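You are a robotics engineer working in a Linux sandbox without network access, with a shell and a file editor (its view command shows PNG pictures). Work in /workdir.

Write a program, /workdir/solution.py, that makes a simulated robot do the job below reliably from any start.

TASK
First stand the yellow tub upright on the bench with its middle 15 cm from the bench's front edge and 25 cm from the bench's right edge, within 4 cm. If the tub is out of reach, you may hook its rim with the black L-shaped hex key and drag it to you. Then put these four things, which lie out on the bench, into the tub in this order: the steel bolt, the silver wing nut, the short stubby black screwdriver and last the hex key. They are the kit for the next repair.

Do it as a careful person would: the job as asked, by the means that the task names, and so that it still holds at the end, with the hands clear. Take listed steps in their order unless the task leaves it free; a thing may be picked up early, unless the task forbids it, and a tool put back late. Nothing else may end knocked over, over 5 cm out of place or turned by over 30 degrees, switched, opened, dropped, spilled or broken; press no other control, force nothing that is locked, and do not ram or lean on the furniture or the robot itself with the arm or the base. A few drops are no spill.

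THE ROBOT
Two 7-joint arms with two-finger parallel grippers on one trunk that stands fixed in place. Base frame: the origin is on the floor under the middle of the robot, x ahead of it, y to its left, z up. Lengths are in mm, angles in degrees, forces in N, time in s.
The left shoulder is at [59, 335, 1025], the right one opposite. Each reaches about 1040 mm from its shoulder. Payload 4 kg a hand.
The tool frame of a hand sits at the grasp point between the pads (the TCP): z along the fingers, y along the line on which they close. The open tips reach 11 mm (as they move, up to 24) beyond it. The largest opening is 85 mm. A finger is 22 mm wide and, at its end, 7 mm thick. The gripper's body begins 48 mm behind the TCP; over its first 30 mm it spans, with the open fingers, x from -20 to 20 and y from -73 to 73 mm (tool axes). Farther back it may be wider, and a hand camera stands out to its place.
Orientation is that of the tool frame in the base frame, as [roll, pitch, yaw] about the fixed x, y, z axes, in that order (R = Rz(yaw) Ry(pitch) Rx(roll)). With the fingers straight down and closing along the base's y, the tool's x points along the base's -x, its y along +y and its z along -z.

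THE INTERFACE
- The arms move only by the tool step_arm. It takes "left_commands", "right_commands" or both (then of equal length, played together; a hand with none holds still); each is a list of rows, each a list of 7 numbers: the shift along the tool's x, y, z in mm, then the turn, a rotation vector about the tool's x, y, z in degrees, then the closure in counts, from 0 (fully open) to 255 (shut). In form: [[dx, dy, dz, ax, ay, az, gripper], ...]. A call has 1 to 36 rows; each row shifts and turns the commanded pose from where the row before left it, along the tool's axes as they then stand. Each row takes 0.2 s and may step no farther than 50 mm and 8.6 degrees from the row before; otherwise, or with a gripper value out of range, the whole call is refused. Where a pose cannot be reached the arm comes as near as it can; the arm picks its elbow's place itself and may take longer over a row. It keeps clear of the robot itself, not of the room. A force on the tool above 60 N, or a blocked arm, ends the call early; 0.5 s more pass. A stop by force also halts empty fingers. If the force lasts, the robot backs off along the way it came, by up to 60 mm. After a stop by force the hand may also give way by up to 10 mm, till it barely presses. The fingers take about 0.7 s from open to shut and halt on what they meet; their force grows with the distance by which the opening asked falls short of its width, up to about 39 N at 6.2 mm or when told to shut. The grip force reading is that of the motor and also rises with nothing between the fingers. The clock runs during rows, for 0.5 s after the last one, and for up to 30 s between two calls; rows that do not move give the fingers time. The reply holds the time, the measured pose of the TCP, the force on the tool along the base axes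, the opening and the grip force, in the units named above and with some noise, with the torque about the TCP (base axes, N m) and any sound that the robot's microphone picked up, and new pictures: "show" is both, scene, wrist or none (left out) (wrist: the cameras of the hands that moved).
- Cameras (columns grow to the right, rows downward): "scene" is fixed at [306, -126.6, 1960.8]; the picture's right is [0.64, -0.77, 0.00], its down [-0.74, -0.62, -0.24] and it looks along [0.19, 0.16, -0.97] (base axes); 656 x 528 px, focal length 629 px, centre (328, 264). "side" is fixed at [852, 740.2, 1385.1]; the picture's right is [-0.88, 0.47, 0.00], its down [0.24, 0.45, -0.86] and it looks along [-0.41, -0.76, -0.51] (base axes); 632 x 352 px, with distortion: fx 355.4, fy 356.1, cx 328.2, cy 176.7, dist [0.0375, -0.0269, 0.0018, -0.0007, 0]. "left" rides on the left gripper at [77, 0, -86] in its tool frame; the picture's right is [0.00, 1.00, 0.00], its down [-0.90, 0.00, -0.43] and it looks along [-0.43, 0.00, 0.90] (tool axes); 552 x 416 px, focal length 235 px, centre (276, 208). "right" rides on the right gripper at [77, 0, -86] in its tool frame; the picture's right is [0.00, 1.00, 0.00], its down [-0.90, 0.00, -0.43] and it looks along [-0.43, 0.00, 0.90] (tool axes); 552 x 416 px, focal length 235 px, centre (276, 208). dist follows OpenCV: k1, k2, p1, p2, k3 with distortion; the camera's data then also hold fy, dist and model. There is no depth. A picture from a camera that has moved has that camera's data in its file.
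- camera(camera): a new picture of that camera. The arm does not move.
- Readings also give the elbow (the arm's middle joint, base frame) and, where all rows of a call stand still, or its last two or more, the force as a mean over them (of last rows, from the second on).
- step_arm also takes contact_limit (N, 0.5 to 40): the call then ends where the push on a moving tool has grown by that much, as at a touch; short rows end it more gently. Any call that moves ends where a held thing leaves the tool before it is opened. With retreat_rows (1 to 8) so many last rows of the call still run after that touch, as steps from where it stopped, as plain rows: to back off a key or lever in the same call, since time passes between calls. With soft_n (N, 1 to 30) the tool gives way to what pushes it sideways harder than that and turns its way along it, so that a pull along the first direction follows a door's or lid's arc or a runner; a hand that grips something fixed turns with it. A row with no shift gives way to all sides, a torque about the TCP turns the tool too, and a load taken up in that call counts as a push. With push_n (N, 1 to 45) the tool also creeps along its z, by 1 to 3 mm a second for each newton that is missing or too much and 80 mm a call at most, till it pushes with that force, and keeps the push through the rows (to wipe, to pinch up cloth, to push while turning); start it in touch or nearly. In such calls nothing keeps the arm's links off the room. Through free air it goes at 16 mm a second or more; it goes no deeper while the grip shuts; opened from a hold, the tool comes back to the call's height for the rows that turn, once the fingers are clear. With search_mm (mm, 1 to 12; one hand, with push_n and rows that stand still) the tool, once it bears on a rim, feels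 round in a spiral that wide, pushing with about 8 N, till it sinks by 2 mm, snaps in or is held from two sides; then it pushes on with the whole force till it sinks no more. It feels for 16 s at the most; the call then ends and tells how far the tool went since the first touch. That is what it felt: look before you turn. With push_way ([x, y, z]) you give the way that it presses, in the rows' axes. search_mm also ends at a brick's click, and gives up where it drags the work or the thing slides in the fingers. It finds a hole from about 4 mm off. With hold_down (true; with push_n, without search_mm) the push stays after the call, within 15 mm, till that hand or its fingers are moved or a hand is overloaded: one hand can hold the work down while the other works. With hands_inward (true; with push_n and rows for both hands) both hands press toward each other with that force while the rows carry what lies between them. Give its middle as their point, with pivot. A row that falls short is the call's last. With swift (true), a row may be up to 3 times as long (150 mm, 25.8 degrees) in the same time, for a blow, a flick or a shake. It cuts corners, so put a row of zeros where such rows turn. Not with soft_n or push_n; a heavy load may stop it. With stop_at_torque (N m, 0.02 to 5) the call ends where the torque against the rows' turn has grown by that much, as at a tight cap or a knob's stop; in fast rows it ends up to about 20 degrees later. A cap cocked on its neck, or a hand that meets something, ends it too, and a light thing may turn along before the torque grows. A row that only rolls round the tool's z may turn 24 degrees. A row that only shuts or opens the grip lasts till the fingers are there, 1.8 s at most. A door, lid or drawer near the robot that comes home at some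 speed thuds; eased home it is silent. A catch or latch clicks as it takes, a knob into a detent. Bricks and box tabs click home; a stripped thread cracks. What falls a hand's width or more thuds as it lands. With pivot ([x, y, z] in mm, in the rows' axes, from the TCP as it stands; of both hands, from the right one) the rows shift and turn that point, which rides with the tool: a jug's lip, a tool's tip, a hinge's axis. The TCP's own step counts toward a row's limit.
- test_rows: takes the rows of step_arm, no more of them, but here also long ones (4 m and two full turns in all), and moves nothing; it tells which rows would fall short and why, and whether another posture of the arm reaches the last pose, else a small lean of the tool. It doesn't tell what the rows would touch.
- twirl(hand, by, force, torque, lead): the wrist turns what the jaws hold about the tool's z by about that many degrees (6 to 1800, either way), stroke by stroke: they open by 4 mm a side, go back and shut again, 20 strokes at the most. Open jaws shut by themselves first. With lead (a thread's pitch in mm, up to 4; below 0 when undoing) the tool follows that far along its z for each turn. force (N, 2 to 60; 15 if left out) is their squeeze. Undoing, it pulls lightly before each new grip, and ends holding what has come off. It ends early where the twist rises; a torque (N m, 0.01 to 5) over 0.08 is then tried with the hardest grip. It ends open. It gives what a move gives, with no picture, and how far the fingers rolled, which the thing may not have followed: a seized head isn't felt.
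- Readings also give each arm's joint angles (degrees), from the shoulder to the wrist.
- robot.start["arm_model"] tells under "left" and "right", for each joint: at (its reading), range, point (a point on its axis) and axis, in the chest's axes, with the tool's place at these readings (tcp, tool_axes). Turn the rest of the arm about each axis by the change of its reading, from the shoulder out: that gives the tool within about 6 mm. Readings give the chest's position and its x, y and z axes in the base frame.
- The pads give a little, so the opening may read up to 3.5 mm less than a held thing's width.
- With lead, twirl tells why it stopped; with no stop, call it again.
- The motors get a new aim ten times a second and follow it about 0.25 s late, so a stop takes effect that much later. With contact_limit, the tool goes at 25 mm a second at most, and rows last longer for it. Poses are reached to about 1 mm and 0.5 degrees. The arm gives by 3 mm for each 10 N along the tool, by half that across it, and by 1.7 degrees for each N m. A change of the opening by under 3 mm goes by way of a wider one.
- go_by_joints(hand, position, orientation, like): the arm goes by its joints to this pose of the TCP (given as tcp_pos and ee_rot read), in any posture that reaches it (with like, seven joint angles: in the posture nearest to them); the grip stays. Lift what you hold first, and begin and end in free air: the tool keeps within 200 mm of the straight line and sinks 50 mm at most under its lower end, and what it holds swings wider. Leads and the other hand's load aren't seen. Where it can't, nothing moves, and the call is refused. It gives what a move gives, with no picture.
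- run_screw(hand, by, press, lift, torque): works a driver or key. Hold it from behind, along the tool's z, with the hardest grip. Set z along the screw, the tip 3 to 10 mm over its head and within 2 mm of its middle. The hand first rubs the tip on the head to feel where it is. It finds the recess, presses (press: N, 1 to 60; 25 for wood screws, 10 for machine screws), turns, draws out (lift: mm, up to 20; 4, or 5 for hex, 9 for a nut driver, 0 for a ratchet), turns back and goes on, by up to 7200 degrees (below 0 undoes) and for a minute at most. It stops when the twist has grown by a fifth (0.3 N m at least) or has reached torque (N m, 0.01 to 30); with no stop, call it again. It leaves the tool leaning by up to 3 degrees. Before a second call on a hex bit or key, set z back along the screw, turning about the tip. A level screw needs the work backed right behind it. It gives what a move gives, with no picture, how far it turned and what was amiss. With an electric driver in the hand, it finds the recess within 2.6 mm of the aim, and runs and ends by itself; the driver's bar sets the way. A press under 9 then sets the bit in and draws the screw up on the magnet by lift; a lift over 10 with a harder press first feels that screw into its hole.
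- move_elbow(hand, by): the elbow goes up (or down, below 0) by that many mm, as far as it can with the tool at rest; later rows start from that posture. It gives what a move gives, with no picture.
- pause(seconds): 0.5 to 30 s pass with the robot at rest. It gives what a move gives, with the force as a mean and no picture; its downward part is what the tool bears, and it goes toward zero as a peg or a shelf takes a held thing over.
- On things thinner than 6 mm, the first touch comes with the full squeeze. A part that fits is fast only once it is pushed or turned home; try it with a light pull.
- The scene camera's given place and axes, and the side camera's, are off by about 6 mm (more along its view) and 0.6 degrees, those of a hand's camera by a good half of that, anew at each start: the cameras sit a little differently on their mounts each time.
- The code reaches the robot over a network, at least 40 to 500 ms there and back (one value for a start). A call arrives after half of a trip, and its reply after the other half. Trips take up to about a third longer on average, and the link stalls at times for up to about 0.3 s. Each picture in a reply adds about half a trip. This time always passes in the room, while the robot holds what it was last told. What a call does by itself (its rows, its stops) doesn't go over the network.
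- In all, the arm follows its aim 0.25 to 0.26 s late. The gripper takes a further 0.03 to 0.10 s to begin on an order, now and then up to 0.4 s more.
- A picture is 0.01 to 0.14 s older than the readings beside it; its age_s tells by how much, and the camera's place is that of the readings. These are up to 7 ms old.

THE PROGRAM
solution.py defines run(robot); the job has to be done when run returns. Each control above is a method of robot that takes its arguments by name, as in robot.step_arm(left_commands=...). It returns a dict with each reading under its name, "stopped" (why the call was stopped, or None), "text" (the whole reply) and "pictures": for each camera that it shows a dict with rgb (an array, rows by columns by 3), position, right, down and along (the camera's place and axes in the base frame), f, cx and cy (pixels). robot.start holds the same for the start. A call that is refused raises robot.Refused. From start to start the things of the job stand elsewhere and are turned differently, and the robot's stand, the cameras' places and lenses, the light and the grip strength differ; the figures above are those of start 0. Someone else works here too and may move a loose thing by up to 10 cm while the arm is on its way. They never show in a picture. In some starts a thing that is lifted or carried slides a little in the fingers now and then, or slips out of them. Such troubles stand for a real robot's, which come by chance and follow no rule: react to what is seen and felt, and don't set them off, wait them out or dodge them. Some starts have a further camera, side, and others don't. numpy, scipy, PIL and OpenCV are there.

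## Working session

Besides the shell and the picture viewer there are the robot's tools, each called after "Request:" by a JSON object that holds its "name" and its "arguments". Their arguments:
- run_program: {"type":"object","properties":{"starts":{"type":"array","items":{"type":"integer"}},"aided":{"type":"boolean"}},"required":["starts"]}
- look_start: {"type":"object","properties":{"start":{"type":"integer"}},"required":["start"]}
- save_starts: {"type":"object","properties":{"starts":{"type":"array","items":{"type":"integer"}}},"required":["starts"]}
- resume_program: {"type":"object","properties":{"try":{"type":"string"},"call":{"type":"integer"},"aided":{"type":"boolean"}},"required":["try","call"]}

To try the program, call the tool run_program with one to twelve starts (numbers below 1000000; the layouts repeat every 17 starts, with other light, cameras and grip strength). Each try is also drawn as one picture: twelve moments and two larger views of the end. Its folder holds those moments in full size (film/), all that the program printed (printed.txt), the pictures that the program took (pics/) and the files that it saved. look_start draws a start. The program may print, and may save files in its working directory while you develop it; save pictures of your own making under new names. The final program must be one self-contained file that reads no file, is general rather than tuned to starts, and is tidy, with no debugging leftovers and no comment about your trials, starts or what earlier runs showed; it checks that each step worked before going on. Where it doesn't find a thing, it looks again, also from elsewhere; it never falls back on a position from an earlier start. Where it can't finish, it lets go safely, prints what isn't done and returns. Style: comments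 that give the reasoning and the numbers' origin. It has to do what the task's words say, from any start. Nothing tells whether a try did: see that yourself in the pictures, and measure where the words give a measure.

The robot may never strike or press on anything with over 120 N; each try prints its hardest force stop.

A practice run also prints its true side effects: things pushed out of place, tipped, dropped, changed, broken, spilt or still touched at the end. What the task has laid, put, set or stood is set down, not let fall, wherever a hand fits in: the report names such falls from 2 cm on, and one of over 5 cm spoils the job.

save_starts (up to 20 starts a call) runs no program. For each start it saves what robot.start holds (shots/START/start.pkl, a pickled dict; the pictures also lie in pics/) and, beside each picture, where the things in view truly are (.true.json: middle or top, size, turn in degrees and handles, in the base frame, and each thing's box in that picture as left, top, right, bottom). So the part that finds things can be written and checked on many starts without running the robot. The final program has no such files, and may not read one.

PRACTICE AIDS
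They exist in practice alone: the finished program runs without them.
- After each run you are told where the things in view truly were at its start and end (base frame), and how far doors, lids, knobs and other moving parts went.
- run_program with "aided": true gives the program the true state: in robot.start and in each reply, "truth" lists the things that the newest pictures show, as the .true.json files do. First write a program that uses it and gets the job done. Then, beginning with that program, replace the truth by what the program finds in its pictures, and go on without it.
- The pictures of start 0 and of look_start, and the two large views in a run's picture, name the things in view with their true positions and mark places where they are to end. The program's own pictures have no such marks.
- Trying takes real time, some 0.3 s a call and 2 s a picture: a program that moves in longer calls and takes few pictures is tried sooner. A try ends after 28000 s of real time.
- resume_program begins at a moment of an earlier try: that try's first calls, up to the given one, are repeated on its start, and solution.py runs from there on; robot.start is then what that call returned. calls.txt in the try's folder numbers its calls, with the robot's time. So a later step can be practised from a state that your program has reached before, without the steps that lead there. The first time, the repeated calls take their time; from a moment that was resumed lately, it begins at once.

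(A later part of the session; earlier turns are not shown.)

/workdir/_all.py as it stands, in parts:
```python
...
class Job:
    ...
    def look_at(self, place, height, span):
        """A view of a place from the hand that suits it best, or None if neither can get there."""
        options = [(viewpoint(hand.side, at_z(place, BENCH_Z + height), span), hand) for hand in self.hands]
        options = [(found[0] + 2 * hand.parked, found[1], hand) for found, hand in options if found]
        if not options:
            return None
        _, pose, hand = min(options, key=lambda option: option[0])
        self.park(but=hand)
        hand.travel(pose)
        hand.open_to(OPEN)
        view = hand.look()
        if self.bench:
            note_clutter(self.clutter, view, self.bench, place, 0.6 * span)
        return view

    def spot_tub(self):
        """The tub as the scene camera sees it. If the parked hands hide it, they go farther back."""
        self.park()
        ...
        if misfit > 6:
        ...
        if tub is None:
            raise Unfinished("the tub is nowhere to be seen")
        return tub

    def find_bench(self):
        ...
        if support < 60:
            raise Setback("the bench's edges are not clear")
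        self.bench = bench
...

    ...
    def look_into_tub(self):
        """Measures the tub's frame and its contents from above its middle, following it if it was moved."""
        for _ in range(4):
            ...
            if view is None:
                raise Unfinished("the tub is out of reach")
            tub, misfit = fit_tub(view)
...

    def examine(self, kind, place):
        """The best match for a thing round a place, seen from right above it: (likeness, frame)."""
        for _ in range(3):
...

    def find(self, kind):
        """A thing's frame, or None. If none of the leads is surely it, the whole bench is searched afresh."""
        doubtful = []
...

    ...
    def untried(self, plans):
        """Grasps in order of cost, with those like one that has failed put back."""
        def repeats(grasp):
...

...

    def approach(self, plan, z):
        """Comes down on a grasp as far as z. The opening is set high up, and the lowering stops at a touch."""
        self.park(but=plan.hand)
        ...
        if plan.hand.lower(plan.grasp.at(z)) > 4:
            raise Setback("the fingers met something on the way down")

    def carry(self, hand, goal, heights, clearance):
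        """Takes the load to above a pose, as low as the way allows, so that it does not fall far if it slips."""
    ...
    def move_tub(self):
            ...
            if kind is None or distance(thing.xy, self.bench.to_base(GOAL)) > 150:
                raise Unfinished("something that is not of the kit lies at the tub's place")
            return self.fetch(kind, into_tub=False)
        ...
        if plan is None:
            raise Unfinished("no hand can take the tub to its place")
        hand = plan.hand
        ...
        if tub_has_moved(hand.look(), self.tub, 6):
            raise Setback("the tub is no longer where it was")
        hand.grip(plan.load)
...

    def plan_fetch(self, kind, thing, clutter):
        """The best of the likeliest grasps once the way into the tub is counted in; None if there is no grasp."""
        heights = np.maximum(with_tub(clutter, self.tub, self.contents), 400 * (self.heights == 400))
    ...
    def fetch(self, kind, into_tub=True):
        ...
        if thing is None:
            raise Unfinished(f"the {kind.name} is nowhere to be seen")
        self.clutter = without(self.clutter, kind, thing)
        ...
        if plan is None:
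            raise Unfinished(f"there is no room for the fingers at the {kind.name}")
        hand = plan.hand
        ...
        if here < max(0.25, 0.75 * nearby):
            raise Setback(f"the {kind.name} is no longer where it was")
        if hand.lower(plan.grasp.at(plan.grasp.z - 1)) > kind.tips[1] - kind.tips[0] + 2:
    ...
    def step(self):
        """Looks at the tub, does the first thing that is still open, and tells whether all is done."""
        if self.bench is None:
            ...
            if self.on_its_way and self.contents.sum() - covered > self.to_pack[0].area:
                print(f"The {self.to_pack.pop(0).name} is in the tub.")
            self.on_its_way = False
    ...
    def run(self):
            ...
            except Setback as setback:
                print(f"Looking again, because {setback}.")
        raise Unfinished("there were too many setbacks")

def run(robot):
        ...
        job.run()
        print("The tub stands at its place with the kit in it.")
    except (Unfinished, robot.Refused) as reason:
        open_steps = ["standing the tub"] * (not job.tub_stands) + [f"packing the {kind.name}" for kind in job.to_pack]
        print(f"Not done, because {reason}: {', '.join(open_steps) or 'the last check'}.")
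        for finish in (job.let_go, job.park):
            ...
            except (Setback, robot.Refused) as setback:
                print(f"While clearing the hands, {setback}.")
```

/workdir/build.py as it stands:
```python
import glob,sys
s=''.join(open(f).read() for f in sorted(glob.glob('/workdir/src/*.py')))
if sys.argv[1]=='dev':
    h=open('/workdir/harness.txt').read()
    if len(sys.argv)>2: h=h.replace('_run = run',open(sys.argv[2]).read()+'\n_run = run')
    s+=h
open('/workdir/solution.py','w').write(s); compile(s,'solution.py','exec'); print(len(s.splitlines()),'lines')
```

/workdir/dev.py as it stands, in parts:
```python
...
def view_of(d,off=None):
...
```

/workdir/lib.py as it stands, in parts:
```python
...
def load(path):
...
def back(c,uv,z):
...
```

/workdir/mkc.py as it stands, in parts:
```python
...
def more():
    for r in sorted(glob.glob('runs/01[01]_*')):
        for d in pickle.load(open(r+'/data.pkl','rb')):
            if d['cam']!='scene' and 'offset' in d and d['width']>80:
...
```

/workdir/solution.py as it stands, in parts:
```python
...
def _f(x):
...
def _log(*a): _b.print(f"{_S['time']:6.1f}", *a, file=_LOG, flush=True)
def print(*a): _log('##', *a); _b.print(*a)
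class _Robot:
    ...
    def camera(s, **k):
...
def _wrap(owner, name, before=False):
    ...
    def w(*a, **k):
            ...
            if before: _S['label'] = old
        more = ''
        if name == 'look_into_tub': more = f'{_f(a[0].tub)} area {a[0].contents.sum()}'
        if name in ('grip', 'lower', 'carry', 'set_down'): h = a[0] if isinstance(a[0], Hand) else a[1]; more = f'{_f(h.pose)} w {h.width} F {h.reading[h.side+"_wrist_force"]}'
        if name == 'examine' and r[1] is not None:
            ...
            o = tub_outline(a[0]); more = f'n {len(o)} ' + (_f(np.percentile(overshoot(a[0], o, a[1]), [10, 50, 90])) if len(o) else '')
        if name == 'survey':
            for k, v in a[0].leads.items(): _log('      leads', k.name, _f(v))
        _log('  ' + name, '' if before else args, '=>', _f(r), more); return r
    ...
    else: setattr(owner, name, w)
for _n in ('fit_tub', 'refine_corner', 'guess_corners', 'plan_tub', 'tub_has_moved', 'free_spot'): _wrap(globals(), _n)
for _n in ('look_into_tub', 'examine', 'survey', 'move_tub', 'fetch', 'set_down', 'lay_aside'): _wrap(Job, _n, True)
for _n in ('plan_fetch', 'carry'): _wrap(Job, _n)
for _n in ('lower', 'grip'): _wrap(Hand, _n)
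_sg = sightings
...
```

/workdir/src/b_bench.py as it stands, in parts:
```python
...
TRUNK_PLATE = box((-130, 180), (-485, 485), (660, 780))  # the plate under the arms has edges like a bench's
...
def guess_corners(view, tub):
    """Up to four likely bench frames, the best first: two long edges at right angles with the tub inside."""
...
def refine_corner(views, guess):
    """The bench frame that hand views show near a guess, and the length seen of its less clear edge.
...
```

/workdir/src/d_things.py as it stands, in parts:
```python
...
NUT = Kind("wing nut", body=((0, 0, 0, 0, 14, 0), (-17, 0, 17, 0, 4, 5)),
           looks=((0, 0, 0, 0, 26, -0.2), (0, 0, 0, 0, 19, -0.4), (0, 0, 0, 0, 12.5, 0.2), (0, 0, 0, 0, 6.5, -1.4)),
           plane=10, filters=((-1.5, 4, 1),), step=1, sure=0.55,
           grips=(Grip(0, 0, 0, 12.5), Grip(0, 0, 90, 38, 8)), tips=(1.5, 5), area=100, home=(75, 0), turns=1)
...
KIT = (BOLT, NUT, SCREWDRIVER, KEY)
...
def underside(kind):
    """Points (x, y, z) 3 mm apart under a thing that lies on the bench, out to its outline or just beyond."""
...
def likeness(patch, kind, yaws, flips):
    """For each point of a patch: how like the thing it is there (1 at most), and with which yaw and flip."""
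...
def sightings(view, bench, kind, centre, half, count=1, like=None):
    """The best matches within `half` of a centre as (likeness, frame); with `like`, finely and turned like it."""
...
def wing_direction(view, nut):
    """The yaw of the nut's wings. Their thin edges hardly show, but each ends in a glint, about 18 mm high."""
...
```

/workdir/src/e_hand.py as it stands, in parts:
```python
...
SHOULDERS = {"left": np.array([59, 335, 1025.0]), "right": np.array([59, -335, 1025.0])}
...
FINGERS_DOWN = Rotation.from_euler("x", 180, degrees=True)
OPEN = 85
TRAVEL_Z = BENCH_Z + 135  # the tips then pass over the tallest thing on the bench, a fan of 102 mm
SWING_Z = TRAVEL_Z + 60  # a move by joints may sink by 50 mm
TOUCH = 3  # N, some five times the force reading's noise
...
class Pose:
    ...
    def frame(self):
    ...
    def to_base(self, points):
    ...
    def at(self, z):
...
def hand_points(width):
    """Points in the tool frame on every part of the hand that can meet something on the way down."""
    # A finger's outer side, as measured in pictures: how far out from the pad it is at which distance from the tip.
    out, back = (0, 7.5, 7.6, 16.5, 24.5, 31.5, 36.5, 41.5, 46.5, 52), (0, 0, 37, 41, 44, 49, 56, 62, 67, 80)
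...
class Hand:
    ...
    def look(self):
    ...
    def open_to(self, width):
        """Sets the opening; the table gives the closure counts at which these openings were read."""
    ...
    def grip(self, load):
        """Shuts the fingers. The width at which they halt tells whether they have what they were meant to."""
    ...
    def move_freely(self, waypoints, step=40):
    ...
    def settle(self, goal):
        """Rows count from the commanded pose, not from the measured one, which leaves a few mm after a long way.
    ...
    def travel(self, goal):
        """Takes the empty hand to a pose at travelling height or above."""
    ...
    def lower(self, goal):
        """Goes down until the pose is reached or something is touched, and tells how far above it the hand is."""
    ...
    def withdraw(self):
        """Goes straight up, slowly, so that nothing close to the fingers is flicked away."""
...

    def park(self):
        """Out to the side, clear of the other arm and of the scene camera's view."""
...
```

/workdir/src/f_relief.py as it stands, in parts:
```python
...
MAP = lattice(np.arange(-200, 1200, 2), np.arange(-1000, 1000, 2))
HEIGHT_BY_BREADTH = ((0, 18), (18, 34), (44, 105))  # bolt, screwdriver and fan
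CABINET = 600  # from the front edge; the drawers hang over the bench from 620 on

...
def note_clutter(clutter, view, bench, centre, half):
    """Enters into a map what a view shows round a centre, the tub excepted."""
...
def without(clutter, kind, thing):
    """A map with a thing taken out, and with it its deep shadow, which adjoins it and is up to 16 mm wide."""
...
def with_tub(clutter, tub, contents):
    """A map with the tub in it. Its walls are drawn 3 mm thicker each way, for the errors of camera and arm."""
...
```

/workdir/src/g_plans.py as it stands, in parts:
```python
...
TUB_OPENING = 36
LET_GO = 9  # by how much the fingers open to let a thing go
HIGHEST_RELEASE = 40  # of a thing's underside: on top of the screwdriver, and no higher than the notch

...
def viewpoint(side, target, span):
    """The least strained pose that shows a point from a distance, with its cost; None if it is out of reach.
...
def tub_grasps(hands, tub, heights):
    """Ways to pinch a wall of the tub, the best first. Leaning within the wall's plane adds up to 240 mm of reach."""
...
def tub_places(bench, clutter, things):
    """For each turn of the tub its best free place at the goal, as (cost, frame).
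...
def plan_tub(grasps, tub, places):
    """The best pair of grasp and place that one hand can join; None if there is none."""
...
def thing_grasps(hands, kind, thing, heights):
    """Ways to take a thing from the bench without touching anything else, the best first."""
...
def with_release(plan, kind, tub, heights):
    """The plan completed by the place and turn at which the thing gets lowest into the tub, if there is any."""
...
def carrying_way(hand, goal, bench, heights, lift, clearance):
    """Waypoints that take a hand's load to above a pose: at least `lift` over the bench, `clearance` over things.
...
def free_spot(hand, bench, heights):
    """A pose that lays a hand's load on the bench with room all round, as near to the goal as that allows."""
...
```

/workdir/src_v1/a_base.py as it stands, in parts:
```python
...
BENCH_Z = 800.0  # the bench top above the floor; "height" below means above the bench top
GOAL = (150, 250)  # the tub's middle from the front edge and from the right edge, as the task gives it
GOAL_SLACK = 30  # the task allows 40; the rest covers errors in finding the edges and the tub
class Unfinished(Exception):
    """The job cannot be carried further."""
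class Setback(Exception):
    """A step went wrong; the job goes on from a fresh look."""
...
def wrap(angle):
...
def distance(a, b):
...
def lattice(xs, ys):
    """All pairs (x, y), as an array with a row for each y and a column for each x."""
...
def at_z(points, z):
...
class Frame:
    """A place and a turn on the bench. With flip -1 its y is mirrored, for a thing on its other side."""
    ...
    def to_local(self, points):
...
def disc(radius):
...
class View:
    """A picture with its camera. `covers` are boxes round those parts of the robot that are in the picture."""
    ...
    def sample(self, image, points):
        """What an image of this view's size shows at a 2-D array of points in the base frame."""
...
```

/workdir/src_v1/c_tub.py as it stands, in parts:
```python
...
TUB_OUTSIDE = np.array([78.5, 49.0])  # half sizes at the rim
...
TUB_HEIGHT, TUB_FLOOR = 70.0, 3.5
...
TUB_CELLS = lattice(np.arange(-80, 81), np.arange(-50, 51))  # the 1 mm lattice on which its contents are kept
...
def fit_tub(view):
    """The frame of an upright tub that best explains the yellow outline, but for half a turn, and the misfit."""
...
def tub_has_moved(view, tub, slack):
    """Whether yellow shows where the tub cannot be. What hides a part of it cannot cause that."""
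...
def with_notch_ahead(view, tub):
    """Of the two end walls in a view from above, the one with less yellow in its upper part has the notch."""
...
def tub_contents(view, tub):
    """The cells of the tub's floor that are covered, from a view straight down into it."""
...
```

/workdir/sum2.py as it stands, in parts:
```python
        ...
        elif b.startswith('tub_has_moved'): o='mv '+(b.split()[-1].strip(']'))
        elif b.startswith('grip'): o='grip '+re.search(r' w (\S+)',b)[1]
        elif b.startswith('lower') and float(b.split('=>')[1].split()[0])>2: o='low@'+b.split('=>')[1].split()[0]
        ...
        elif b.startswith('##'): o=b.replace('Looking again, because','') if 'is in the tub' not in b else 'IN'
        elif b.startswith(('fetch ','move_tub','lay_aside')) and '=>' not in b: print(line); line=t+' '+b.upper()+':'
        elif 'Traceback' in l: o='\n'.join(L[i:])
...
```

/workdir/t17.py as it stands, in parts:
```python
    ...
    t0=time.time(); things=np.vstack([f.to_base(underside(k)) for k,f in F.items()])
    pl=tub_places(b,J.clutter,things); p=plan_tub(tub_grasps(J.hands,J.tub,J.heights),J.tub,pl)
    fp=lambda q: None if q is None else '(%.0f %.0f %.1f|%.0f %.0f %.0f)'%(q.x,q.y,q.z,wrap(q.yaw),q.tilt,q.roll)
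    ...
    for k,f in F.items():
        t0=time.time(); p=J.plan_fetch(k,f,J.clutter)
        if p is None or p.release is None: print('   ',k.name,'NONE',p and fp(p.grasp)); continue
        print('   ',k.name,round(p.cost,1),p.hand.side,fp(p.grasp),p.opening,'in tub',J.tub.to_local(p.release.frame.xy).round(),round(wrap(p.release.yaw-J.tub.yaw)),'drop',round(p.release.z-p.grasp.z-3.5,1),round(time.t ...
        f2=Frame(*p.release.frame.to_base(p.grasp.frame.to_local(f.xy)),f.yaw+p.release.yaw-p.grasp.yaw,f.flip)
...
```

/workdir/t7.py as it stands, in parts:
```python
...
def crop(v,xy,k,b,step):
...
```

```bash
cd /workdir; cat > src/h_job.py <<'E'


# ---------------------------------------------------------------------------------------------- the job

# Points in the bench's frame to look down on; each look covers a square of 340 mm.
CORNER_LOOKS = ((130, 110), (330, 130))
FURTHER_LOOKS = ((370, 350), (150, 350), (150, 600), (370, 600))
WIDE_SEARCH = [(x, y) for y in (30, 240, 460, 680, 900) for x in (60, 250, 440)]
FAR, CLOSE = 330, 235  # the camera's distance for a search, and the least that keeps the hand at travelling height


class Job:
    def __init__(self, robot):
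        self.robot = robot
        self.hands = [Hand(robot, side) for side in SHOULDERS]
        self.bench = self.tub = None
        self.scene_offset = np.zeros(3)
        self.clutter = np.zeros(MAP.shape[:2], np.float32)
        self.contents = np.zeros(TUB_CELLS.shape[:2], bool)
        self.leads = {kind: [] for kind in KIT}  # (likeness, frame) of what may be each thing, the best first
        self.failed_grasps = []
        self.tub_stands = False
        self.to_pack = list(KIT)
        self.over_tub = False  # whether the next thing was over the tub when it left the fingers
        self.made_room = False  # whether the tub has been shifted to let the fingers get at the next thing

    def heights(self, clutter):
        """A map of the clutter with the tub and the drawers added."""
        heights = with_tub(clutter, self.tub, self.contents)
        heights[self.bench.to_local(MAP)[..., 0] > DRAWERS] = 400
        return heights

    def park(self, but=None):
        for hand in self.hands:
            if hand is not but:
                hand.park()

    # ------------------------------------------------------------------ looking

    def scene(self):
        view = View(self.robot.camera(camera="scene")["pictures"]["scene"], [TRUNK_PLATE])
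        view.eye += self.scene_offset
        return view

    def look_at(self, place, height, span):
        """A view of a place from the hand that suits it best, or None if neither can get there."""
        options = [(viewpoint(hand.side, at_z(place, BENCH_Z + height), span), hand) for hand in self.hands]
        options = [(found[0] + 2 * hand.parked, found[1], hand) for found, hand in options if found]
        if not options:
            return None
        _, pose, hand = min(options, key=lambda option: option[0])
        self.park(but=hand)
        hand.travel(pose)
        hand.open_to(OPEN)
        view = hand.look()
        if self.bench:
            note_clutter(self.clutter, view, self.bench, place, 0.6 * span)
        return view

    def sweep(self, places):
        """Views from afar of those of some places that are in reach, as (view, place)."""
        return [(view, place) for place in places if (view := self.look_at(place, 0, FAR))]

    def spot_tub(self):
        """The tub as the scene camera sees it, and that view. If the parked hands hide it, they go farther back."""
        self.park()
        tub, misfit = fit_tub(view := self.scene())
        if misfit > 6:  # two of that camera's pixels are 4 mm
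            for hand in self.hands:
                hand.travel(replace(hand.pose, x=80, y=hand.pose.y * 1.25, yaw=hand.pose.yaw * 1.8))
            tub, misfit = fit_tub(view := self.scene())
        if tub is None:
            raise Unfinished("the tub is nowhere to be seen")
        return tub, view

    def survey(self):
        """Finds the bench, the tub and leads to the things.

        The scene camera suggests corners, and a hand's camera tells which one is real and where exactly.
        """
        spotted, scene = self.spot_tub()
        checked = []
        for guess in guess_corners(scene, spotted.xy):
            looks = self.sweep(guess.to_base(CORNER_LOOKS))
            if len(looks) == len(CORNER_LOOKS):
                checked.append((*refine_corner([view for view, _ in looks], guess), looks))
                if checked[-1][1] > 100:  # other edges at the bench's height add up to less than that
                    break
        bench, support, looks = max(checked, key=lambda check: check[1], default=(None, 0, []))
        if support < 60:
            raise Setback("the bench's edges are not clear")
        looks += self.sweep(bench.to_base(FURTHER_LOOKS))
        self.bench, _ = refine_corner([view for view, _ in looks], bench)
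        for view, place in looks:
            note_clutter(self.clutter, view, self.bench, place, 0.6 * FAR)
        for kind in KIT:
            self.note_leads(kind, looks)
        self.tub = spotted
        self.look_into_tub()
        if distance(self.tub.xy, spotted.xy) < 40:  # more would not be the scene camera's error
            self.scene_offset[:2] = self.tub.xy - spotted.xy

    def note_leads(self, kind, looks):
        found = [lead for view, place in looks for lead in sightings(view, self.bench, kind, place, 170, 2)]
        leads = []
        for score, thing in sorted(found, key=lambda lead: -lead[0]):
            # 0.3 is less than any true likeness. Small parts of other jobs lie at the back, under the drawers.
            in_range = self.bench.to_local(thing.xy)[0] < DRAWERS - 70
            if score > 0.3 and in_range and all(distance(thing.xy, other.xy) > 50 for _, other in leads):
                leads.append((score, thing))
        self.leads[kind] = leads[:4]

    def look_into_tub(self):
        """Measures the tub's frame and its contents from above its middle, following it if it was moved."""
        for _ in range(4):
            view = self.look_at(self.tub.xy, TUB_HEIGHT / 2, CLOSE + 15)
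            if view is None:
                raise Unfinished("the tub is out of reach")
            tub, misfit = fit_tub(view)
            if tub is None:
                self.tub, _ = self.spot_tub()
            elif distance(tub.xy, self.tub.xy) > 30 or misfit > 5:  # an upright tub fits within 2 mm
                self.tub = tub
            else:
                self.tub = with_notch_ahead(view, tub)
                self.contents = tub_contents(view, self.tub)
                return
        raise Setback("the tub was not seen standing upright")

    def examine(self, kind, place):
        """The best match for a thing round a place, seen from right above it: (likeness, frame)."""
        for _ in range(3):
            view = self.look_at(place, kind.plane, CLOSE)
            if view is None:
                return 0, None
            (score, thing), = sightings(view, self.bench, kind, place, 120)
            if distance(thing.xy, place) < 35 or score < kind.sure - 0.2:
                break
            place = thing.xy
        (score, thing), = sightings(view, self.bench, kind, thing.xy, 5, like=thing)
        # Each grasp that has failed there adds to the doubt that it is the thing at all.
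        score -= 0.04 * sum(distance(thing.xy, grasp.position) < 40 for grasp in self.failed_grasps)
        return score, replace(thing, yaw=wing_direction(view, thing)) if kind is NUT else thing

    def find(self, kind):
        """A thing's frame, or None. If none of the leads is surely it, the whole bench is searched afresh."""
        best = (0, None)
        for afresh in (False, True):
            if afresh and best[0] < kind.sure:
                self.note_leads(kind, self.sweep(self.bench.to_base(WIDE_SEARCH)))
            while self.leads[kind] and best[0] < kind.sure:
                best = max(best, self.examine(kind, self.leads[kind].pop(0)[1].xy), key=lambda lead: lead[0])
        # A fair match is worth a try, since the width between the fingers will tell before anything is lifted.
        if best[0] < kind.sure - 0.1:
            return None
        self.leads[kind].insert(0, best)
        return best[1]

    # ------------------------------------------------------------------ handling

    def untried(self, plans):
        """Grasps in order of cost, with those like one that has failed put back."""
        def repeats(grasp):
            return sum(distance(grasp.position, failed.position) < 12 and abs(wrap(grasp.yaw - failed.yaw)) < 30
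                       for failed in self.failed_grasps)

        return sorted((replace(plan, cost=plan.cost + 6 * repeats(plan.grasp)) for plan in plans),
                      key=lambda plan: plan.cost)

    def approach(self, plan, z):
        """Comes down on a grasp as far as z. The opening is set high up, and the lowering stops at a touch."""
        self.park(but=plan.hand)
        self.failed_grasps.append(plan.grasp)  # until it has worked
        plan.hand.travel(plan.grasp.at(TRAVEL_Z))
        plan.hand.open_to(plan.opening)
        if plan.hand.lower(plan.grasp.at(z)) > 4:
            raise Setback("the fingers met something on the way down")

    def move_tub(self):
        """Stands the tub at its goal, first clearing a thing of the kit away if that leaves no room for it."""
        goal = self.bench.to_base(GOAL)
        seen = [(kind, thing) for kind in self.to_pack for score, thing in self.leads[kind][:1]
                if score > kind.sure - 0.1]
        things = np.vstack([np.empty((0, 3))] + [thing.to_base(underside(kind)) for kind, thing in seen])
        places = tub_places(self.bench, self.clutter, things)
        if not places:
            kind, thing = min(seen, key=lambda lead: distance(lead[1].xy, goal), default=(None, None))
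            if kind is None or distance(thing.xy, goal) > 150:
                raise Unfinished("something that is not of the kit lies at the tub's place")
            return self.fetch(kind, into_tub=False)
        plan = plan_tub(self.untried(tub_grasps(self.hands, self.tub, self.heights(self.clutter))), self.tub, places)
        if plan is None:
            raise Unfinished("no hand can take the tub to its place")
        hand = plan.hand
        self.approach(plan, plan.grasp.z)
        if tub_has_moved(hand.look(), self.tub, 6):
            raise Setback("the tub is no longer where it was")
        hand.grip(plan.load)
        self.failed_grasps.pop()
        held = plan.grasp.frame.to_local(self.tub.xy), self.tub.yaw - plan.grasp.yaw
        try:
            # Held by one wall it hangs askew by 7 mm, and it may slide down by as much as it was lifted before.
            hand.carry(carrying_way(hand, plan.release, self.bench, self.clutter, lift=12, clearance=24))
            hand.set_down(plan.release)
        finally:
            self.tub = Frame(*hand.pose.frame.to_base(held[0]), hand.pose.yaw + held[1])

    def plan_fetch(self, kind, thing):
        """The best of the likeliest grasps once the way into the tub is counted in; None if there is no grasp."""
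        # If need be the safety margins are given up, and the fingers' sense of touch has to do.
        for clutter in (self.clutter, cv2.erode(self.clutter, disc(2))):
            heights = self.heights(clutter)
            grasps = self.untried(thing_grasps(self.hands, kind, thing, heights))
            if grasps:
                return min((with_release(plan, kind, self.tub, heights) for plan in grasps[:8]),
                           key=lambda plan: plan.cost)
        return None

    def pick_up(self, kind, thing, plan):
        """Grips a thing, after a last look from 25 mm above the grasp in case it was moved meanwhile."""
        self.approach(plan, plan.grasp.z + 25)
        view = plan.hand.look()
        (here, _), = sightings(view, self.bench, kind, thing.xy, 5, like=thing)
        (nearby, _), = sightings(view, self.bench, kind, thing.xy, 100, like=thing)
        if here < max(0.25, 0.75 * nearby):
            raise Setback(f"the {kind.name} is no longer where it was")
        if plan.hand.lower(plan.grasp.at(plan.grasp.z - 1)) > kind.tips[1] - kind.tips[0] + 3:
            raise Setback("the fingers met something on the way down")
        if tub_has_moved(self.scene(), self.tub, 25):
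            raise Setback("the tub is no longer where it was")
        plan.hand.grip(plan.load)
        self.failed_grasps.pop()

    def deliver(self, plan, into_tub):
        """Sets a held thing down in the tub. Failing that it goes back on the bench, to be taken afresh."""
        def carry_to(goal):
            # The lift alone clears the bolt and the nut, in case they are not on the map.
            hand.carry(carrying_way(hand, goal, self.bench, heights, lift=22, clearance=12))

        hand, heights = plan.hand, self.heights(self.clutter)
        try:
            if into_tub and plan.release:
                carry_to(plan.release)
                if tub_has_moved(hand.look(), self.tub, 6):
                    raise Setback("the tub is no longer where it was")
                hand.set_down(plan.release, plan.highest)
        finally:
            if hand.load:
                spot = free_spot(hand, self.bench, heights)
                carry_to(spot)
                hand.set_down(spot)

    def fetch(self, kind, into_tub=True):
        """Takes a thing from the bench into the tub, or else to a place that suits that better."""
        thing = self.find(kind)
        if thing is None and self.over_tub and into_tub:
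            return self.tick_off()  # it lies under or on what was in the tub before
        self.over_tub = False
        if thing is None:
            raise Unfinished(f"the {kind.name} is nowhere to be seen")
        clutter, self.clutter = self.clutter, without(self.clutter, kind, thing)
        plan = self.plan_fetch(kind, thing)
        if plan is None and not self.made_room:
            self.clutter, self.made_room = clutter, True
            return self.move_tub()
        if plan is None:
            raise Unfinished(f"there is no room for the fingers at the {kind.name}")
        self.pick_up(kind, thing, plan)
        self.made_room = False
        try:
            self.deliver(plan, into_tub)
        finally:
            last_held = plan.hand.pose.frame
            self.leads[kind].insert(0, (0, last_held))
            self.over_tub = into_tub and (np.abs(self.tub.to_local(last_held.xy)) < TUB_OUTSIDE + 20).all()

    # ------------------------------------------------------------------ the loop

    def tick_off(self):
        print(f"The {self.to_pack.pop(0).name} is in the tub.")
        self.over_tub = False

    def step(self):
        """Looks at the tub, does the first thing that is still open, and tells whether all is done."""
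        if self.tub is None:
            self.survey()
        else:
            covered = self.contents.sum()
            self.look_into_tub()
            if self.over_tub and self.contents.sum() - covered > self.to_pack[0].area:
                self.tick_off()
        self.tub_stands = distance(self.tub.xy, self.bench.to_base(GOAL)) < GOAL_SLACK
        if not self.tub_stands:
            self.move_tub()
        elif self.to_pack:
            self.fetch(self.to_pack[0])
        else:
            self.park()
            return not tub_has_moved(self.scene(), self.tub, 25)
        return False

    def let_go(self):
        for hand in self.hands:
            hand.let_go()

    def run(self):
        for _ in range(30):  # six steps are needed; the rest is for setbacks
            try:
                self.let_go()
                if self.step():
                    return
            except Setback as setback:
                print(f"Looking again, because {setback}.")
        raise Unfinished("there were too many setbacks")


def run(robot):
    job = Job(robot)
    try:
        job.run()
        print("The tub stands at its place with the kit in it.")
    except (Unfinished, robot.Refused) as reason:
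        open_steps = ["standing the tub"] * (not job.tub_stands) + [f"packing the {kind.name}" for kind in job.to_pack]
        print(f"Not done, because {reason}: {', '.join(open_steps) or 'the last check'}.")
        for finish in (job.let_go, job.park):
            try:
                finish()
            except (Setback, robot.Refused) as setback:
                print(f"While clearing the hands, {setback}.")
E
python3 - <<'E'
def sub(f,a,b,n=1):
    s=open(f).read(); assert s.count(a)>=1,(f,a); assert n!=1 or s.count(a)==1,(f,a,s.count(a)); open(f,'w').write(s.replace(a,b))
sub('src/f_relief.py','CABINET = 600  # from the front edge; the drawers hang over the bench from 620 on','DRAWERS = 600  # from the front edge; they hang over the bench from 620 on')
sub('src/e_hand.py','''    def park(self):''','''    def carry(self, way):
        self.move_freely(way[:1], step=12)
        self.move_freely(way[1:], step=25)
        self.settle(way[-1])

    def set_down(self, release, highest=np.inf):
        """Lowers the load until it is borne, and lets go unless the TCP is then still above `highest`."""
        # A load that has sagged in the fingers touches early, and a second push turns it back.
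        if self.lower(release.at(release.z - 3)) > 13:
            self.lower(release.at(release.z - 3))
        if self.pose.z > highest:
            raise Setback("the load met something before it was low enough")
        self.open_to(max(self.width + LET_GO, 14))
        self.withdraw()

    def let_go(self):
        """Frees and raises the hand. A load that is still held is lowered until it is borne."""
        if self.load:
            self.set_down(self.pose.at(self.load.rest_z))
        if self.width < 5:
            self.open_to(14)
        self.withdraw()

    def park(self):''')
sub('src/e_hand.py','OPEN = 85\n','OPEN = 85\nLET_GO = 9  # by how much the fingers open to let a thing go\n')
sub('src/g_plans.py','LET_GO = 9  # by how much the fingers open to let a thing go\n','')
h='harness.txt'
sub(h,"for _n in ('look_into_tub', 'examine', 'survey', 'move_tub', 'fetch', 'set_down', 'lay_aside'): _wrap(Job, _n, True)\nfor _n in ('plan_fetch', 'carry'): _wrap(Job, _n)\nfor _n in ('lower', 'grip'): _wrap(Hand, _n)",
"for _n in ('look_into_tub', 'examine', 'survey', 'move_tub', 'fetch', 'note_leads'): _wrap(Job, _n, True)\nfor _n in ('plan_fetch',): _wrap(Job, _n)\n_wrap(Hand, 'set_down', True)\nfor _n in ('lower', 'grip', 'carry'): _wrap(Hand, _n)")
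sub(h,"""        if name == 'survey':
            for k, v in a[0].leads.items(): _log('      leads', k.name, _f(v))""","""        if name == 'note_leads': _log('      leads', a[1].name, _f(a[0].leads[a[1]]))
        if name == 'carrying_way':
            P = np.array([p.position for p in r]); d = P[-1, :2] - P[0, :2]; n = np.array([-d[1], d[0]]) / max(np.linalg.norm(d), 1)
            more = f"WAY bend {np.abs((P[:, :2] - P[0, :2]) @ n).max():.0f} lifts {'/'.join(f'{v}x{len(list(g))}' for v, g in itertools.groupby((P[:, 2] - a[0].load.rest_z).round().astype(int)))}\"""")
sub(h,"'tub_has_moved', 'free_spot')","'tub_has_moved', 'free_spot', 'carrying_way')")
sub(h,"more = f'{_f(a[0].tub)} area {a[0].contents.sum()}'","more = f'{_f(a[0].tub)} area {a[0].contents.sum()}'; r = _S.get('misfit')")
sub(h,"        more = ''\n","        more = ''\n        if name == 'fit_tub': _S['misfit'] = r[1]\n")
sub(h,"h = a[0] if isinstance(a[0], Hand) else a[1]","h = a[0]")
sub('sum2.py',"        elif b.startswith('grip')","        elif b.startswith('carrying_way'): o='way '+b.split('WAY bend ')[1].replace('lifts ','')\n        elif b.startswith('GO_BY'): o='UNWIND'\n        elif b.startswith('free_spot'): o='ASIDE'\n        elif b.startswith('grip')")
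sub('sum2.py',"'move_tub','lay_aside'","'move_tub'")
sub('t17.py',"J.heights)","J.heights(J.clutter))"); sub('t17.py',"J.plan_fetch(k,f,J.clutter)","J.plan_fetch(k,f)")
sub('t17.py',"'drop',round(p.release.z-p.grasp.z-3.5,1)","'drop',round(p.release.z-p.grasp.z-3.5,1),round(p.highest-15-p.grasp.z-3.5,1)")
E
python3 t17.py 0 5 6 9 16
```

```text
0 tub 4.3 right [ 0. 48.] (697 -253 864.0|-11 0 0) (460 -98 864.0|0 0 0) [150. 250.] -180 0.9
    bolt 10.3 right (344 210 825.5|69 0 0) 30 in tub [52.  2.] -100 drop 0.0 0.0 1.1
    wing nut 15.9 left (595 372 825.5|-24 0 0) 32.5 in tub [24.  2.] 110 drop 0.0 0.0 1.2
    screwdriver 23.6 right (331 -192 827.0|-47 0 0) 26 in tub [-0.  2.] -150 drop 14.5 15.0 0.9
    hex key 21.3 left (489 140 825.8|-4 12 0) 28.5 in tub [12.  6.] 140 drop 18.0 18.0 0.8
5 tub 5.4 right [  0. -47.] (639 -183 864.0|82 0 0) (515 -34 864.0|70 0 0) [150. 250.] -110 0.7
    bolt 11.0 left (619 224 825.5|21 0 0) 30 in tub [54. -2.] 90 drop 0.0 0.0 0.8
    wing nut 15.5 left (536 418 825.5|32 0 0) 32.5 in tub [27.  1.] 90 drop 0.0 0.0 1.0
    screwdriver 21.8 right (443 -233 827.0|63 0 0) 26 in tub [-2. -1.] 150 drop 12.2 12.2 0.9
    hex key 22.3 right (446 201 824.0|-3 0 0) 28.5 in tub [ 8. -5.] -180 drop 19.2 19.2 0.7
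6 tub 13.8 right [ -2. -48.] (845 -223 863.6|-1 20 0) (527 -34 863.6|-20 20 0) [135. 260.] -20 0.6
    bolt 12.9 right (693 -77 825.5|-58 0 0) 30 in tub [54.  1.] 90 drop 0.0 0.0 1.0
    wing nut 17.2 left (517 276 825.5|73 0 0) 32.5 in tub [26. -5.] -70 drop 0.0 0.0 1.1
    screwdriver 25.5 right (518 -130 827.0|80 0 0) 26 in tub [ 4. -1.] 20 drop 15.0 15.0 1.0
    hex key 22.6 left (614 263 825.8|16 -12 0) 28.5 in tub [13.  7.] -40 drop 18.0 18.0 0.7
9 tub 8.2 right [ -1. -48.] (772 -258 863.9|14 10 0) (517 -107 863.9|10 10 0) [150. 240.] 10 0.7
    bolt 10.7 left (459 64 825.5|-2 0 0) 30 in tub [54. -5.] -90 drop 0.0 0.0 1.0
    wing nut 15.6 left (397 300 825.5|58 0 0) 32.5 in tub [26. -1.] -80 drop 0.0 0.0 0.9
    screwdriver 23.1 right (460 -247 828.8|25 12 0) 26 in tub [-9.  6.] 40 drop 8.2 8.2 0.8
    hex key 20.9 left (436 208 825.8|-5 -12 0) 28.5 in tub [7. 3.] -40 drop 18.0 18.0 0.7
16 tub 4.5 right [ 0. 47.] (479 -801 864.0|-45 0 0) (314 -455 864.0|-65 0 0) [150. 245.] 115 0.5
    bolt 8.8 right (492 -383 825.5|53 0 0) 30 in tub [53.  3.] -90 drop 0.0 0.0 0.8
    wing nut 14.3 right (571 -336 825.5|-45 0 0) 32.5 in tub [26.  2.] -100 drop 0.0 0.0 0.9
    screwdriver 25.0 right (336 -660 828.8|-89 12 0) 26 in tub [-9. -8.] -40 drop 9.5 9.5 0.8
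    hex key 19.9 right (547 -128 824.0|-23 0 0) 28.5 in tub [10. -3.] -170 drop 19.2 19.2 0.7
```

```bash
cd /workdir; python3 - <<'E'
def sub(f,a,b,n=1):
    s=open(f).read(); assert s.count(a)>=1,(f,a); assert n!=1 or s.count(a)==1,(f,a,s.count(a)); open(f,'w').write(s.replace(a,b))
f='src/h_job.py'
sub(f,"def plan_fetch(self, kind, thing):","def plan_fetch(self, kind, thing, others):")
sub(f,"for clutter in (self.clutter, cv2.erode(self.clutter, disc(2))):","for clutter in (others, cv2.erode(others, disc(2))):")
sub(f,"""        clutter, self.clutter = self.clutter, without(self.clutter, kind, thing)
        plan = self.plan_fetch(kind, thing)
        if plan is None and not self.made_room:
            self.clutter, self.made_room = clutter, True""","""        others = without(self.clutter, kind, thing)
        plan = self.plan_fetch(kind, thing, others)
        if plan is None and not self.made_room:
            self.made_room = True""")
sub(f,"""        self.made_room = False
        try:""","""        self.clutter, self.made_room = others, False
        try:""")
sub('t17.py',"J.plan_fetch(k,f)","J.plan_fetch(k,f,J.clutter)")
E
python3 build.py dev; python3 -m pyflakes solution.py 2>/dev/null | head
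```

```text
1473 lines
```

Request:
{"name": "run_program", "arguments": {"starts": [9,10], "aided": true}}

```text
start 9: the program ran to its end; ended at 319 s after 136 calls; force stops 0; side effects: none; picture: runs/013_start9/film.png
truly, at the start (base frame, mm): parts tub middle [762.0, -212.0, 835.0], turned 104.0 degrees; work bench top [750.0, 550.0, 800.0], turned -90.0 degrees; bolt middle [459.0, 64.0, 809.0], turned -2.0 degrees; wing nut middle [397.0, 300.0, 810.0], turned -122.0 degrees; stubby screwdriver middle [445.0, -254.0, 816.0], turned 25.0 degrees; large hex key middle [446.0, 190.0, 804.0], turned 175.0 degrees; fan plug middle [666.0, 264.0, 807.0], turned 11.0 degrees
truly, at the end (base frame, mm): parts tub middle [518.0, -55.0, 835.0], turned 100.0 degrees; work bench top [750.0, 550.0, 800.0], turned -90.0 degrees; bolt middle [572.0, -45.0, 813.0], turned -80.0 degrees; wing nut middle [557.0, -46.0, 814.0], turned 92.0 degrees; stubby screwdriver middle [502.0, -64.0, 820.0], turned 31.0 degrees; large hex key middle [530.0, -54.0, 814.0], turned 159.0 degrees; heater lead middle [695.0, 622.0, 805.0]
truly, parts that move: fan rotor turns from 0 (shut) to 360 (open) degrees: -0 at the start, -0 to -0 on the way, -0 at the end; bottom third small parts cabinet drawer slides from 0 (shut) to 125 (open) mm: 0 at the start, 0 to 0 on the way, 0 at the end; bottom right small parts cabinet drawer slides from 0 (shut) to 125 (open) mm: 0 at the start, 0 to 0 on the way, 0 at the end; third third small parts cabinet drawer slides from 0 (shut) to 125 (open) mm: 0 at the start, 0 to 0 on the way, 0 at the end; third right small parts cabinet drawer slides from 0 (shut) to 125 (open) mm: 0 at the start, 0 to 0 on the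 way, 0 at the end; fan lock ring turns from 0 (shut) to 360 (open) degrees: 360 at the start, 360 to 360 on the way, 360 at the end; sensor housing slides from 0 (shut) to 0 (open) mm: 0 at the start, 0 to 0 on the way, 0 at the end; unit button slides from 0 (shut) to 2 (open) mm: -0 at the start, -0 to -0 on the way, -0 at the end
The bolt is in the tub.
The wing nut is in the tub.
The screwdriver is in the tub.
The hex key is in the tub.
The tub stands at its place with the kit in it.

start 10: the program ran to its end; ended at 289 s after 150 calls; force stops 0; side effects: none; picture: runs/013_start10/film.png
truly, at the start (base frame, mm): parts tub middle [784.0, -215.0, 835.0], turned 176.0 degrees; bolt middle [776.0, 287.0, 809.0], turned -173.0 degrees; wing nut middle [521.0, 271.0, 810.0], turned 137.0 degrees; stubby screwdriver middle [454.0, -240.0, 816.0], turned -103.0 degrees; large hex key middle [640.0, 135.0, 804.0], turned -138.0 degrees
truly, at the end (base frame, mm): parts tub middle [557.0, -50.0, 835.0], turned 100.0 degrees; bolt middle [606.0, -51.0, 813.0], turned 96.0 degrees; wing nut middle [562.0, 158.0, 805.0], turned 114.0 degrees; stubby screwdriver middle [454.0, -240.0, 816.0], turned -103.0 degrees; large hex key middle [640.0, 135.0, 804.0], turned -138.0 degrees
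truly, parts that move: fan lock ring turns from 0 (shut) to 360 (open) degrees: 360 at the start, 360 to 360 on the way, 360 at the end; fan rotor turns from 0 (shut) to 360 (open) degrees: -0 at the start, -0 to -0 on the way, -0 at the end; bottom third small parts cabinet drawer slides from 0 (shut) to 125 (open) mm: 0 at the start, 0 to 0 on the way, 0 at the end; bottom right small parts cabinet drawer slides from 0 (shut) to 125 (open) mm: 0 at the start, 0 to 0 on the way, 0 at the end; third third small parts cabinet drawer slides from 0 (shut) to 125 (open) mm: 0 at the start, 0 to 0 on the way, 0 at the end; heater lock ring turns from 0 (shut) to 360 (open) degrees: 0 at the start, 0 to 0 on the way, 0 at the end; sensor housing slides from 0 (shut) to 0 (open) mm: 0 at the start, 0 to 0 on the way, 0 at the end; power button slides from 0 (shut) to 1 (open) mm: -0 at the start, -0 to -0 on the way, -0 at the end
The bolt is in the tub.
Looking again, because the load slipped out of the fingers.
Not done, because the wing nut is nowhere to be seen: packing the wing nut, packing the screwdriver, packing the hex key.
```

```bash
cd /workdir; python3 sum2.py runs/013_*; grep -n -A22 "fetch wing nut" runs/013_start10/log.txt | tail -62 | cut -c1-190 | head -48
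```

```text
===== runs/013_start10 [' 289.3 real 479.1590008735657 cpu 58.254600557']
 corner [F(404,-300,0) 129]; corner [F(410,-298,-0) 106]; bolt 0.69/0.38; wing 0.85/0.45; scre 0.69/0.48; hex 0.85/0.53; tub(mis 1.07 A66 ERR 1.4 1 at [372 84]);
84.4 MOVE_TUB: plan 8.2 r lean 0,0 w3/36 dz 0; mv 0.64; grip 3.2; way 0 12x19; low@15.5; low@15.4; tub(mis 0.88 A0 ERR 2.3 0 at [144 249]);
113.5 FETCH BOLT: ex 0.69  ERR bolt [2.5 -0.46] 0; plan 36.4 l lean 38,0 w10/21 dz 14; low 0.54/0.54; mv 2.8; grip 9.3; way 0 30x16/82x6; mv 1.58; tub(mis 1.21 A585 ERR 0.7 -0 at [145 248]); IN;
157.4 FETCH WING NUT: ex 0.85  ERR wing nut [0.17 -0.79] 1; plan 17.0 l lean 0,0 w12.5/32.5 dz 4; low 0.69/0.69; mv 4.1; grip 12.2; way 0 22x13/77x1/82x5; !!stopped in row 14 (left hand): the held thing left the tool; the commanded pose is now the measured one']; ##  the load slipped out of the fingers.; tub(mis 1.33 A617 ERR 0.6 -0 at [146 248]);
188.3 FETCH WING NUT: ex 0.28  ERR wing nut [-20.8 -106] -18 tilt 114; ex 0.24  ERR wing nut [14.2 -6.8] -42 tilt 114; ex 0.36  ERR wing nut [-353 288] -33 tilt 114; wing 0.54/0.51; ex 0.27  ERR wing nut [38 -189] -30 tilt 114; ex 0.34  ERR wing nut [300 -391] 87 tilt 114; ex 0.42  ERR wing nut [243 -307] -33 tilt 114; ex 0.35  ERR wing nut [302 -389] -84 tilt 114; ## Not done, because the wing nut is nowhere to be seen: packing the wing nut, packing the screwdriver, packing the hex key.;
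===== runs/013_start9 [' 318.0 real 513.0767896175385 cpu 56.578936333']
 corner [F(359,-299,0) 144]; corner [F(359,-299,0) 90]; bolt 0.79/0.37; wing 0.79/0.36; scre 0.78/0.59; hex 0.80/0.60; tub(mis 1.23 A0 ERR 1.0 0 at [402 86]);
95.1 MOVE_TUB: plan 7.9 r lean 10,0 w3/36 dz 0; mv 2.9; grip 3.0; way 40 12x10/58x8; low@3.4; tub(mis 1.05 A0 ERR 2.0 0 at [155 243]);
126.2 FETCH BOLT: ex 0.80  ERR bolt [3.0 0.09] 2; plan 10.5 l lean 0,0 w10/30 dz 4; low 0.56/0.57; mv 2.6; grip 9.5; way 40 22x2/24x1/33x1/39x1/82x7; mv 0.49; low@4.0; tub(mis 1.13 A603 ERR 0.8 0 at [158 244]); IN;
171.5 FETCH WING NUT: ex 0.81  ERR wing nut [0.29 -0.43] 2; plan 15.7 l lean 0,0 w12.5/32.5 dz 4; low 0.68/0.68; mv 2.6; grip 12.2; way 0 22x3/30x12/31x1/43x1/82x6; mv 0.88; low@3.2; tub(mis 1.09 A906 ERR 1.0 0 at [158 244]); IN;
214.7 FETCH SCREWDRIVER: ex 0.75  ERR screwdriver [2.4 0.26] -1; plan 23.6 r lean 0,0 w6/26 dz 18; low 0.39/0.39; mv 2.4; grip 5.9; way 0 22x4/33x1/41x1/82x6; mv 1.39; tub(mis 1.00 A2494 ERR 1.2 0 at [158 243]); IN;
264.6 FETCH HEX KEY: ex 0.95  ERR hex key [-0.24 1.45] 0; plan 22.5 l lean -12,0 w8.5/28.5 dz 22; low 0.79/0.79; mv 2.4; grip 8.9; way 0 22x8/23x1/82x7; mv 3.4; tub(mis 1.13 A3150 ERR 0.5 0 at [158 244]); IN; mv 3.1; ## The tub stands at its place with the kit in it.;
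90: 157.4 fetch wing nut
91- 157.4 examine wing nut [522 272]
92- 161.7       pic 18 left
93- 161.7       sight wing nut 120 [0.85 F(521,272,0)]
94- 161.7       sight wing nut 5 [0.85 F(521,272,0)]
95- 161.7   examine  => [0.85 F(521,272,138)] ERR wing nut [0.17 -0.79] 1 tilt 0
96: 161.7   plan_fetch wing nut F(521,272,138) => Plan(17.0 left P(521,272,825.5|-42,0,0) open 32.5 w 12.5 -> P(576,-36,829.0|-70,0,0)) 
97- 170.5   lower left P(521,272,850.5|-42,0,0) => 0.40 P(521,272,850.9|-42,-0,-0) w 32.3 F [0.9, -0.3, 0.4]
98- 170.5       pic 19 left
99- 170.5       sight wing nut 5 [0.69 F(522,271,138)]
100- 170.5       sight wing nut 100 [0.69 F(522,271,138)]
101- 172.8   lower left P(521,272,824.5|-42,0,0) => -0.80 P(521,271,823.7|-42,0,0) w 32.3 F [0.3, 1.0, -0.8]
102- 172.8       pic 20 scene
103- 172.8   tub_has_moved F(556,-50,10) 25 => False n 221 [-4.0 1.37 4.1]
104- 174.7   grip left Load(12.5) => None P(521,271,824.4|-42,0,0) w 12.2 F [0.4, 0.2, 0.6]
105- 174.7   carrying_way left P(576,-36,829.0|-70,0,0) F(410,-298,-0) => [19] WAY bend 0 lifts 22x13/77x1/82x5
106- 176.3       TRUTH wing nut [522, 272, 833] 137.0 tilt 0 [823.0, 842.0]
107- 179.5       TRUTH wing nut [562, 158, 805] 114.0 tilt 114 [796.0, 815.0]
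108- 179.5       REPLY ['stopped in row 14 (left hand): the held thing left the tool; the commanded pose is now the measured one']
109- 179.5 ## Looking again, because the load slipped out of the fingers.
110- 183.4 look_into_tub 
111- 188.3       pic 21 left
112- 188.3   fit_tub  => [F(557,-51,-170) 1.33] 
113- 188.3   look_into_tub  => 1.33 F(557,-51,10) area 617 ERR 0.6 -0 at [146 248]
114: 188.3 fetch wing nut
115- 188.3 examine wing nut [558 70]
116- 190.3       pic 22 left
117- 190.3       sight wing nut 120 [0.27 F(667,182,0)]
118- 190.3       sight wing nut 5 [0.28 F(667,182,0)]
119- 190.3   examine  => [0.28 F(667,182,96)] ERR wing nut [-20.8 -106] -18 tilt 114
120- 190.3 examine wing nut [521 272]
121- 194.1       pic 23 left
122- 194.1       sight wing nut 120 [0.24 F(562,174,0)]
123- 194.1       sight wing nut 5 [0.24 F(562,174,0)]
124- 194.1   examine  => [0.24 F(562,174,72)] ERR wing nut [14.2 -6.8] -42 tilt 114
125- 194.1 examine wing nut [441 -276]
126- 203.0       pic 24 right
127- 203.0       sight wing nut 120 [0.36 F(442,-282,0)]
128- 203.0       sight wing nut 5 [0.36 F(442,-282,0)]
129- 203.0   examine  => [0.36 F(442,-282,81)] ERR wing nut [-353 288] -33 tilt 114
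130- 206.3       pic 25 right
131- 209.9       pic 26 right
132- 213.3       pic 27 right
133- 218.0       pic 28 right
134- 220.4       pic 29 right
135- 223.7       pic 30 right
136- 228.3       pic 31 right
```

```bash
cd /workdir; cat > crop.py <<'E'
from dev import *
# crop.py out kind ncols run:idx,...  top-view crops round the true thing
out,kind,n=sys.argv[1],sys.argv[2],int(sys.argv[3]); ims=[]; R=40 if kind=='wing nut' else 60
for a in sys.argv[4:]:
    run,idx=a.split(':'); D=pickle.load(open('runs/'+run+'/data.pkl','rb'))
    for i in (map(int,idx.split(',')) if idx else range(len(D))):
        d=D[i]; t=d['truth'].get(kind)
        if d['cam']=='scene' or t is None or (not idx and not d['label'].startswith('drop')): continue
        v=view_of(d); f=Frame(*t['centre'][:2],t['yaw']); s=np.linspace(-R,R,200)
        im=v.sample(v.rgb,at_z(f.to_base(lattice(s,-s)),t['centre'][2])).clip(0,255).astype(np.uint8)[:,:,::-1].copy()
        cv2.putText(im,f"{run.split('start')[-1]}:{i} t{t['tilt']} z{t['centre'][2]:.0f} h{v.eye[2]-800:.0f}",(2,12),0,0.42,(0,0,255),1); ims.append(im)
while len(ims)%n: ims.append(ims[0]*0)
cv2.imwrite(out,np.vstack([np.hstack(ims[i:i+n]) for i in range(0,len(ims),n)]))
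E
python3 crop.py v/a.png "wing nut" 5 013_start10:18,19,21,22,23; python3 - <<'E'
import pickle
D=pickle.load(open('/workdir/runs/013_start10/data.pkl','rb'))
print(D[23]['truth']['wing nut']); print(D[18]['truth']['wing nut'])
E
```

```text
{'name': 'wing nut', 'centre': [562.0, 158.0, 805.0], 'size': [38.0, 12.0, 19.0], 'yaw': 114.0, 'tilt': 114, 'foot_top_z': [796.0, 815.0]}
{'name': 'wing nut', 'centre': [521.0, 271.0, 810.0], 'size': [38.0, 12.0, 19.0], 'yaw': 137.0, 'tilt': 0, 'foot_top_z': [800.0, 819.0]}
```

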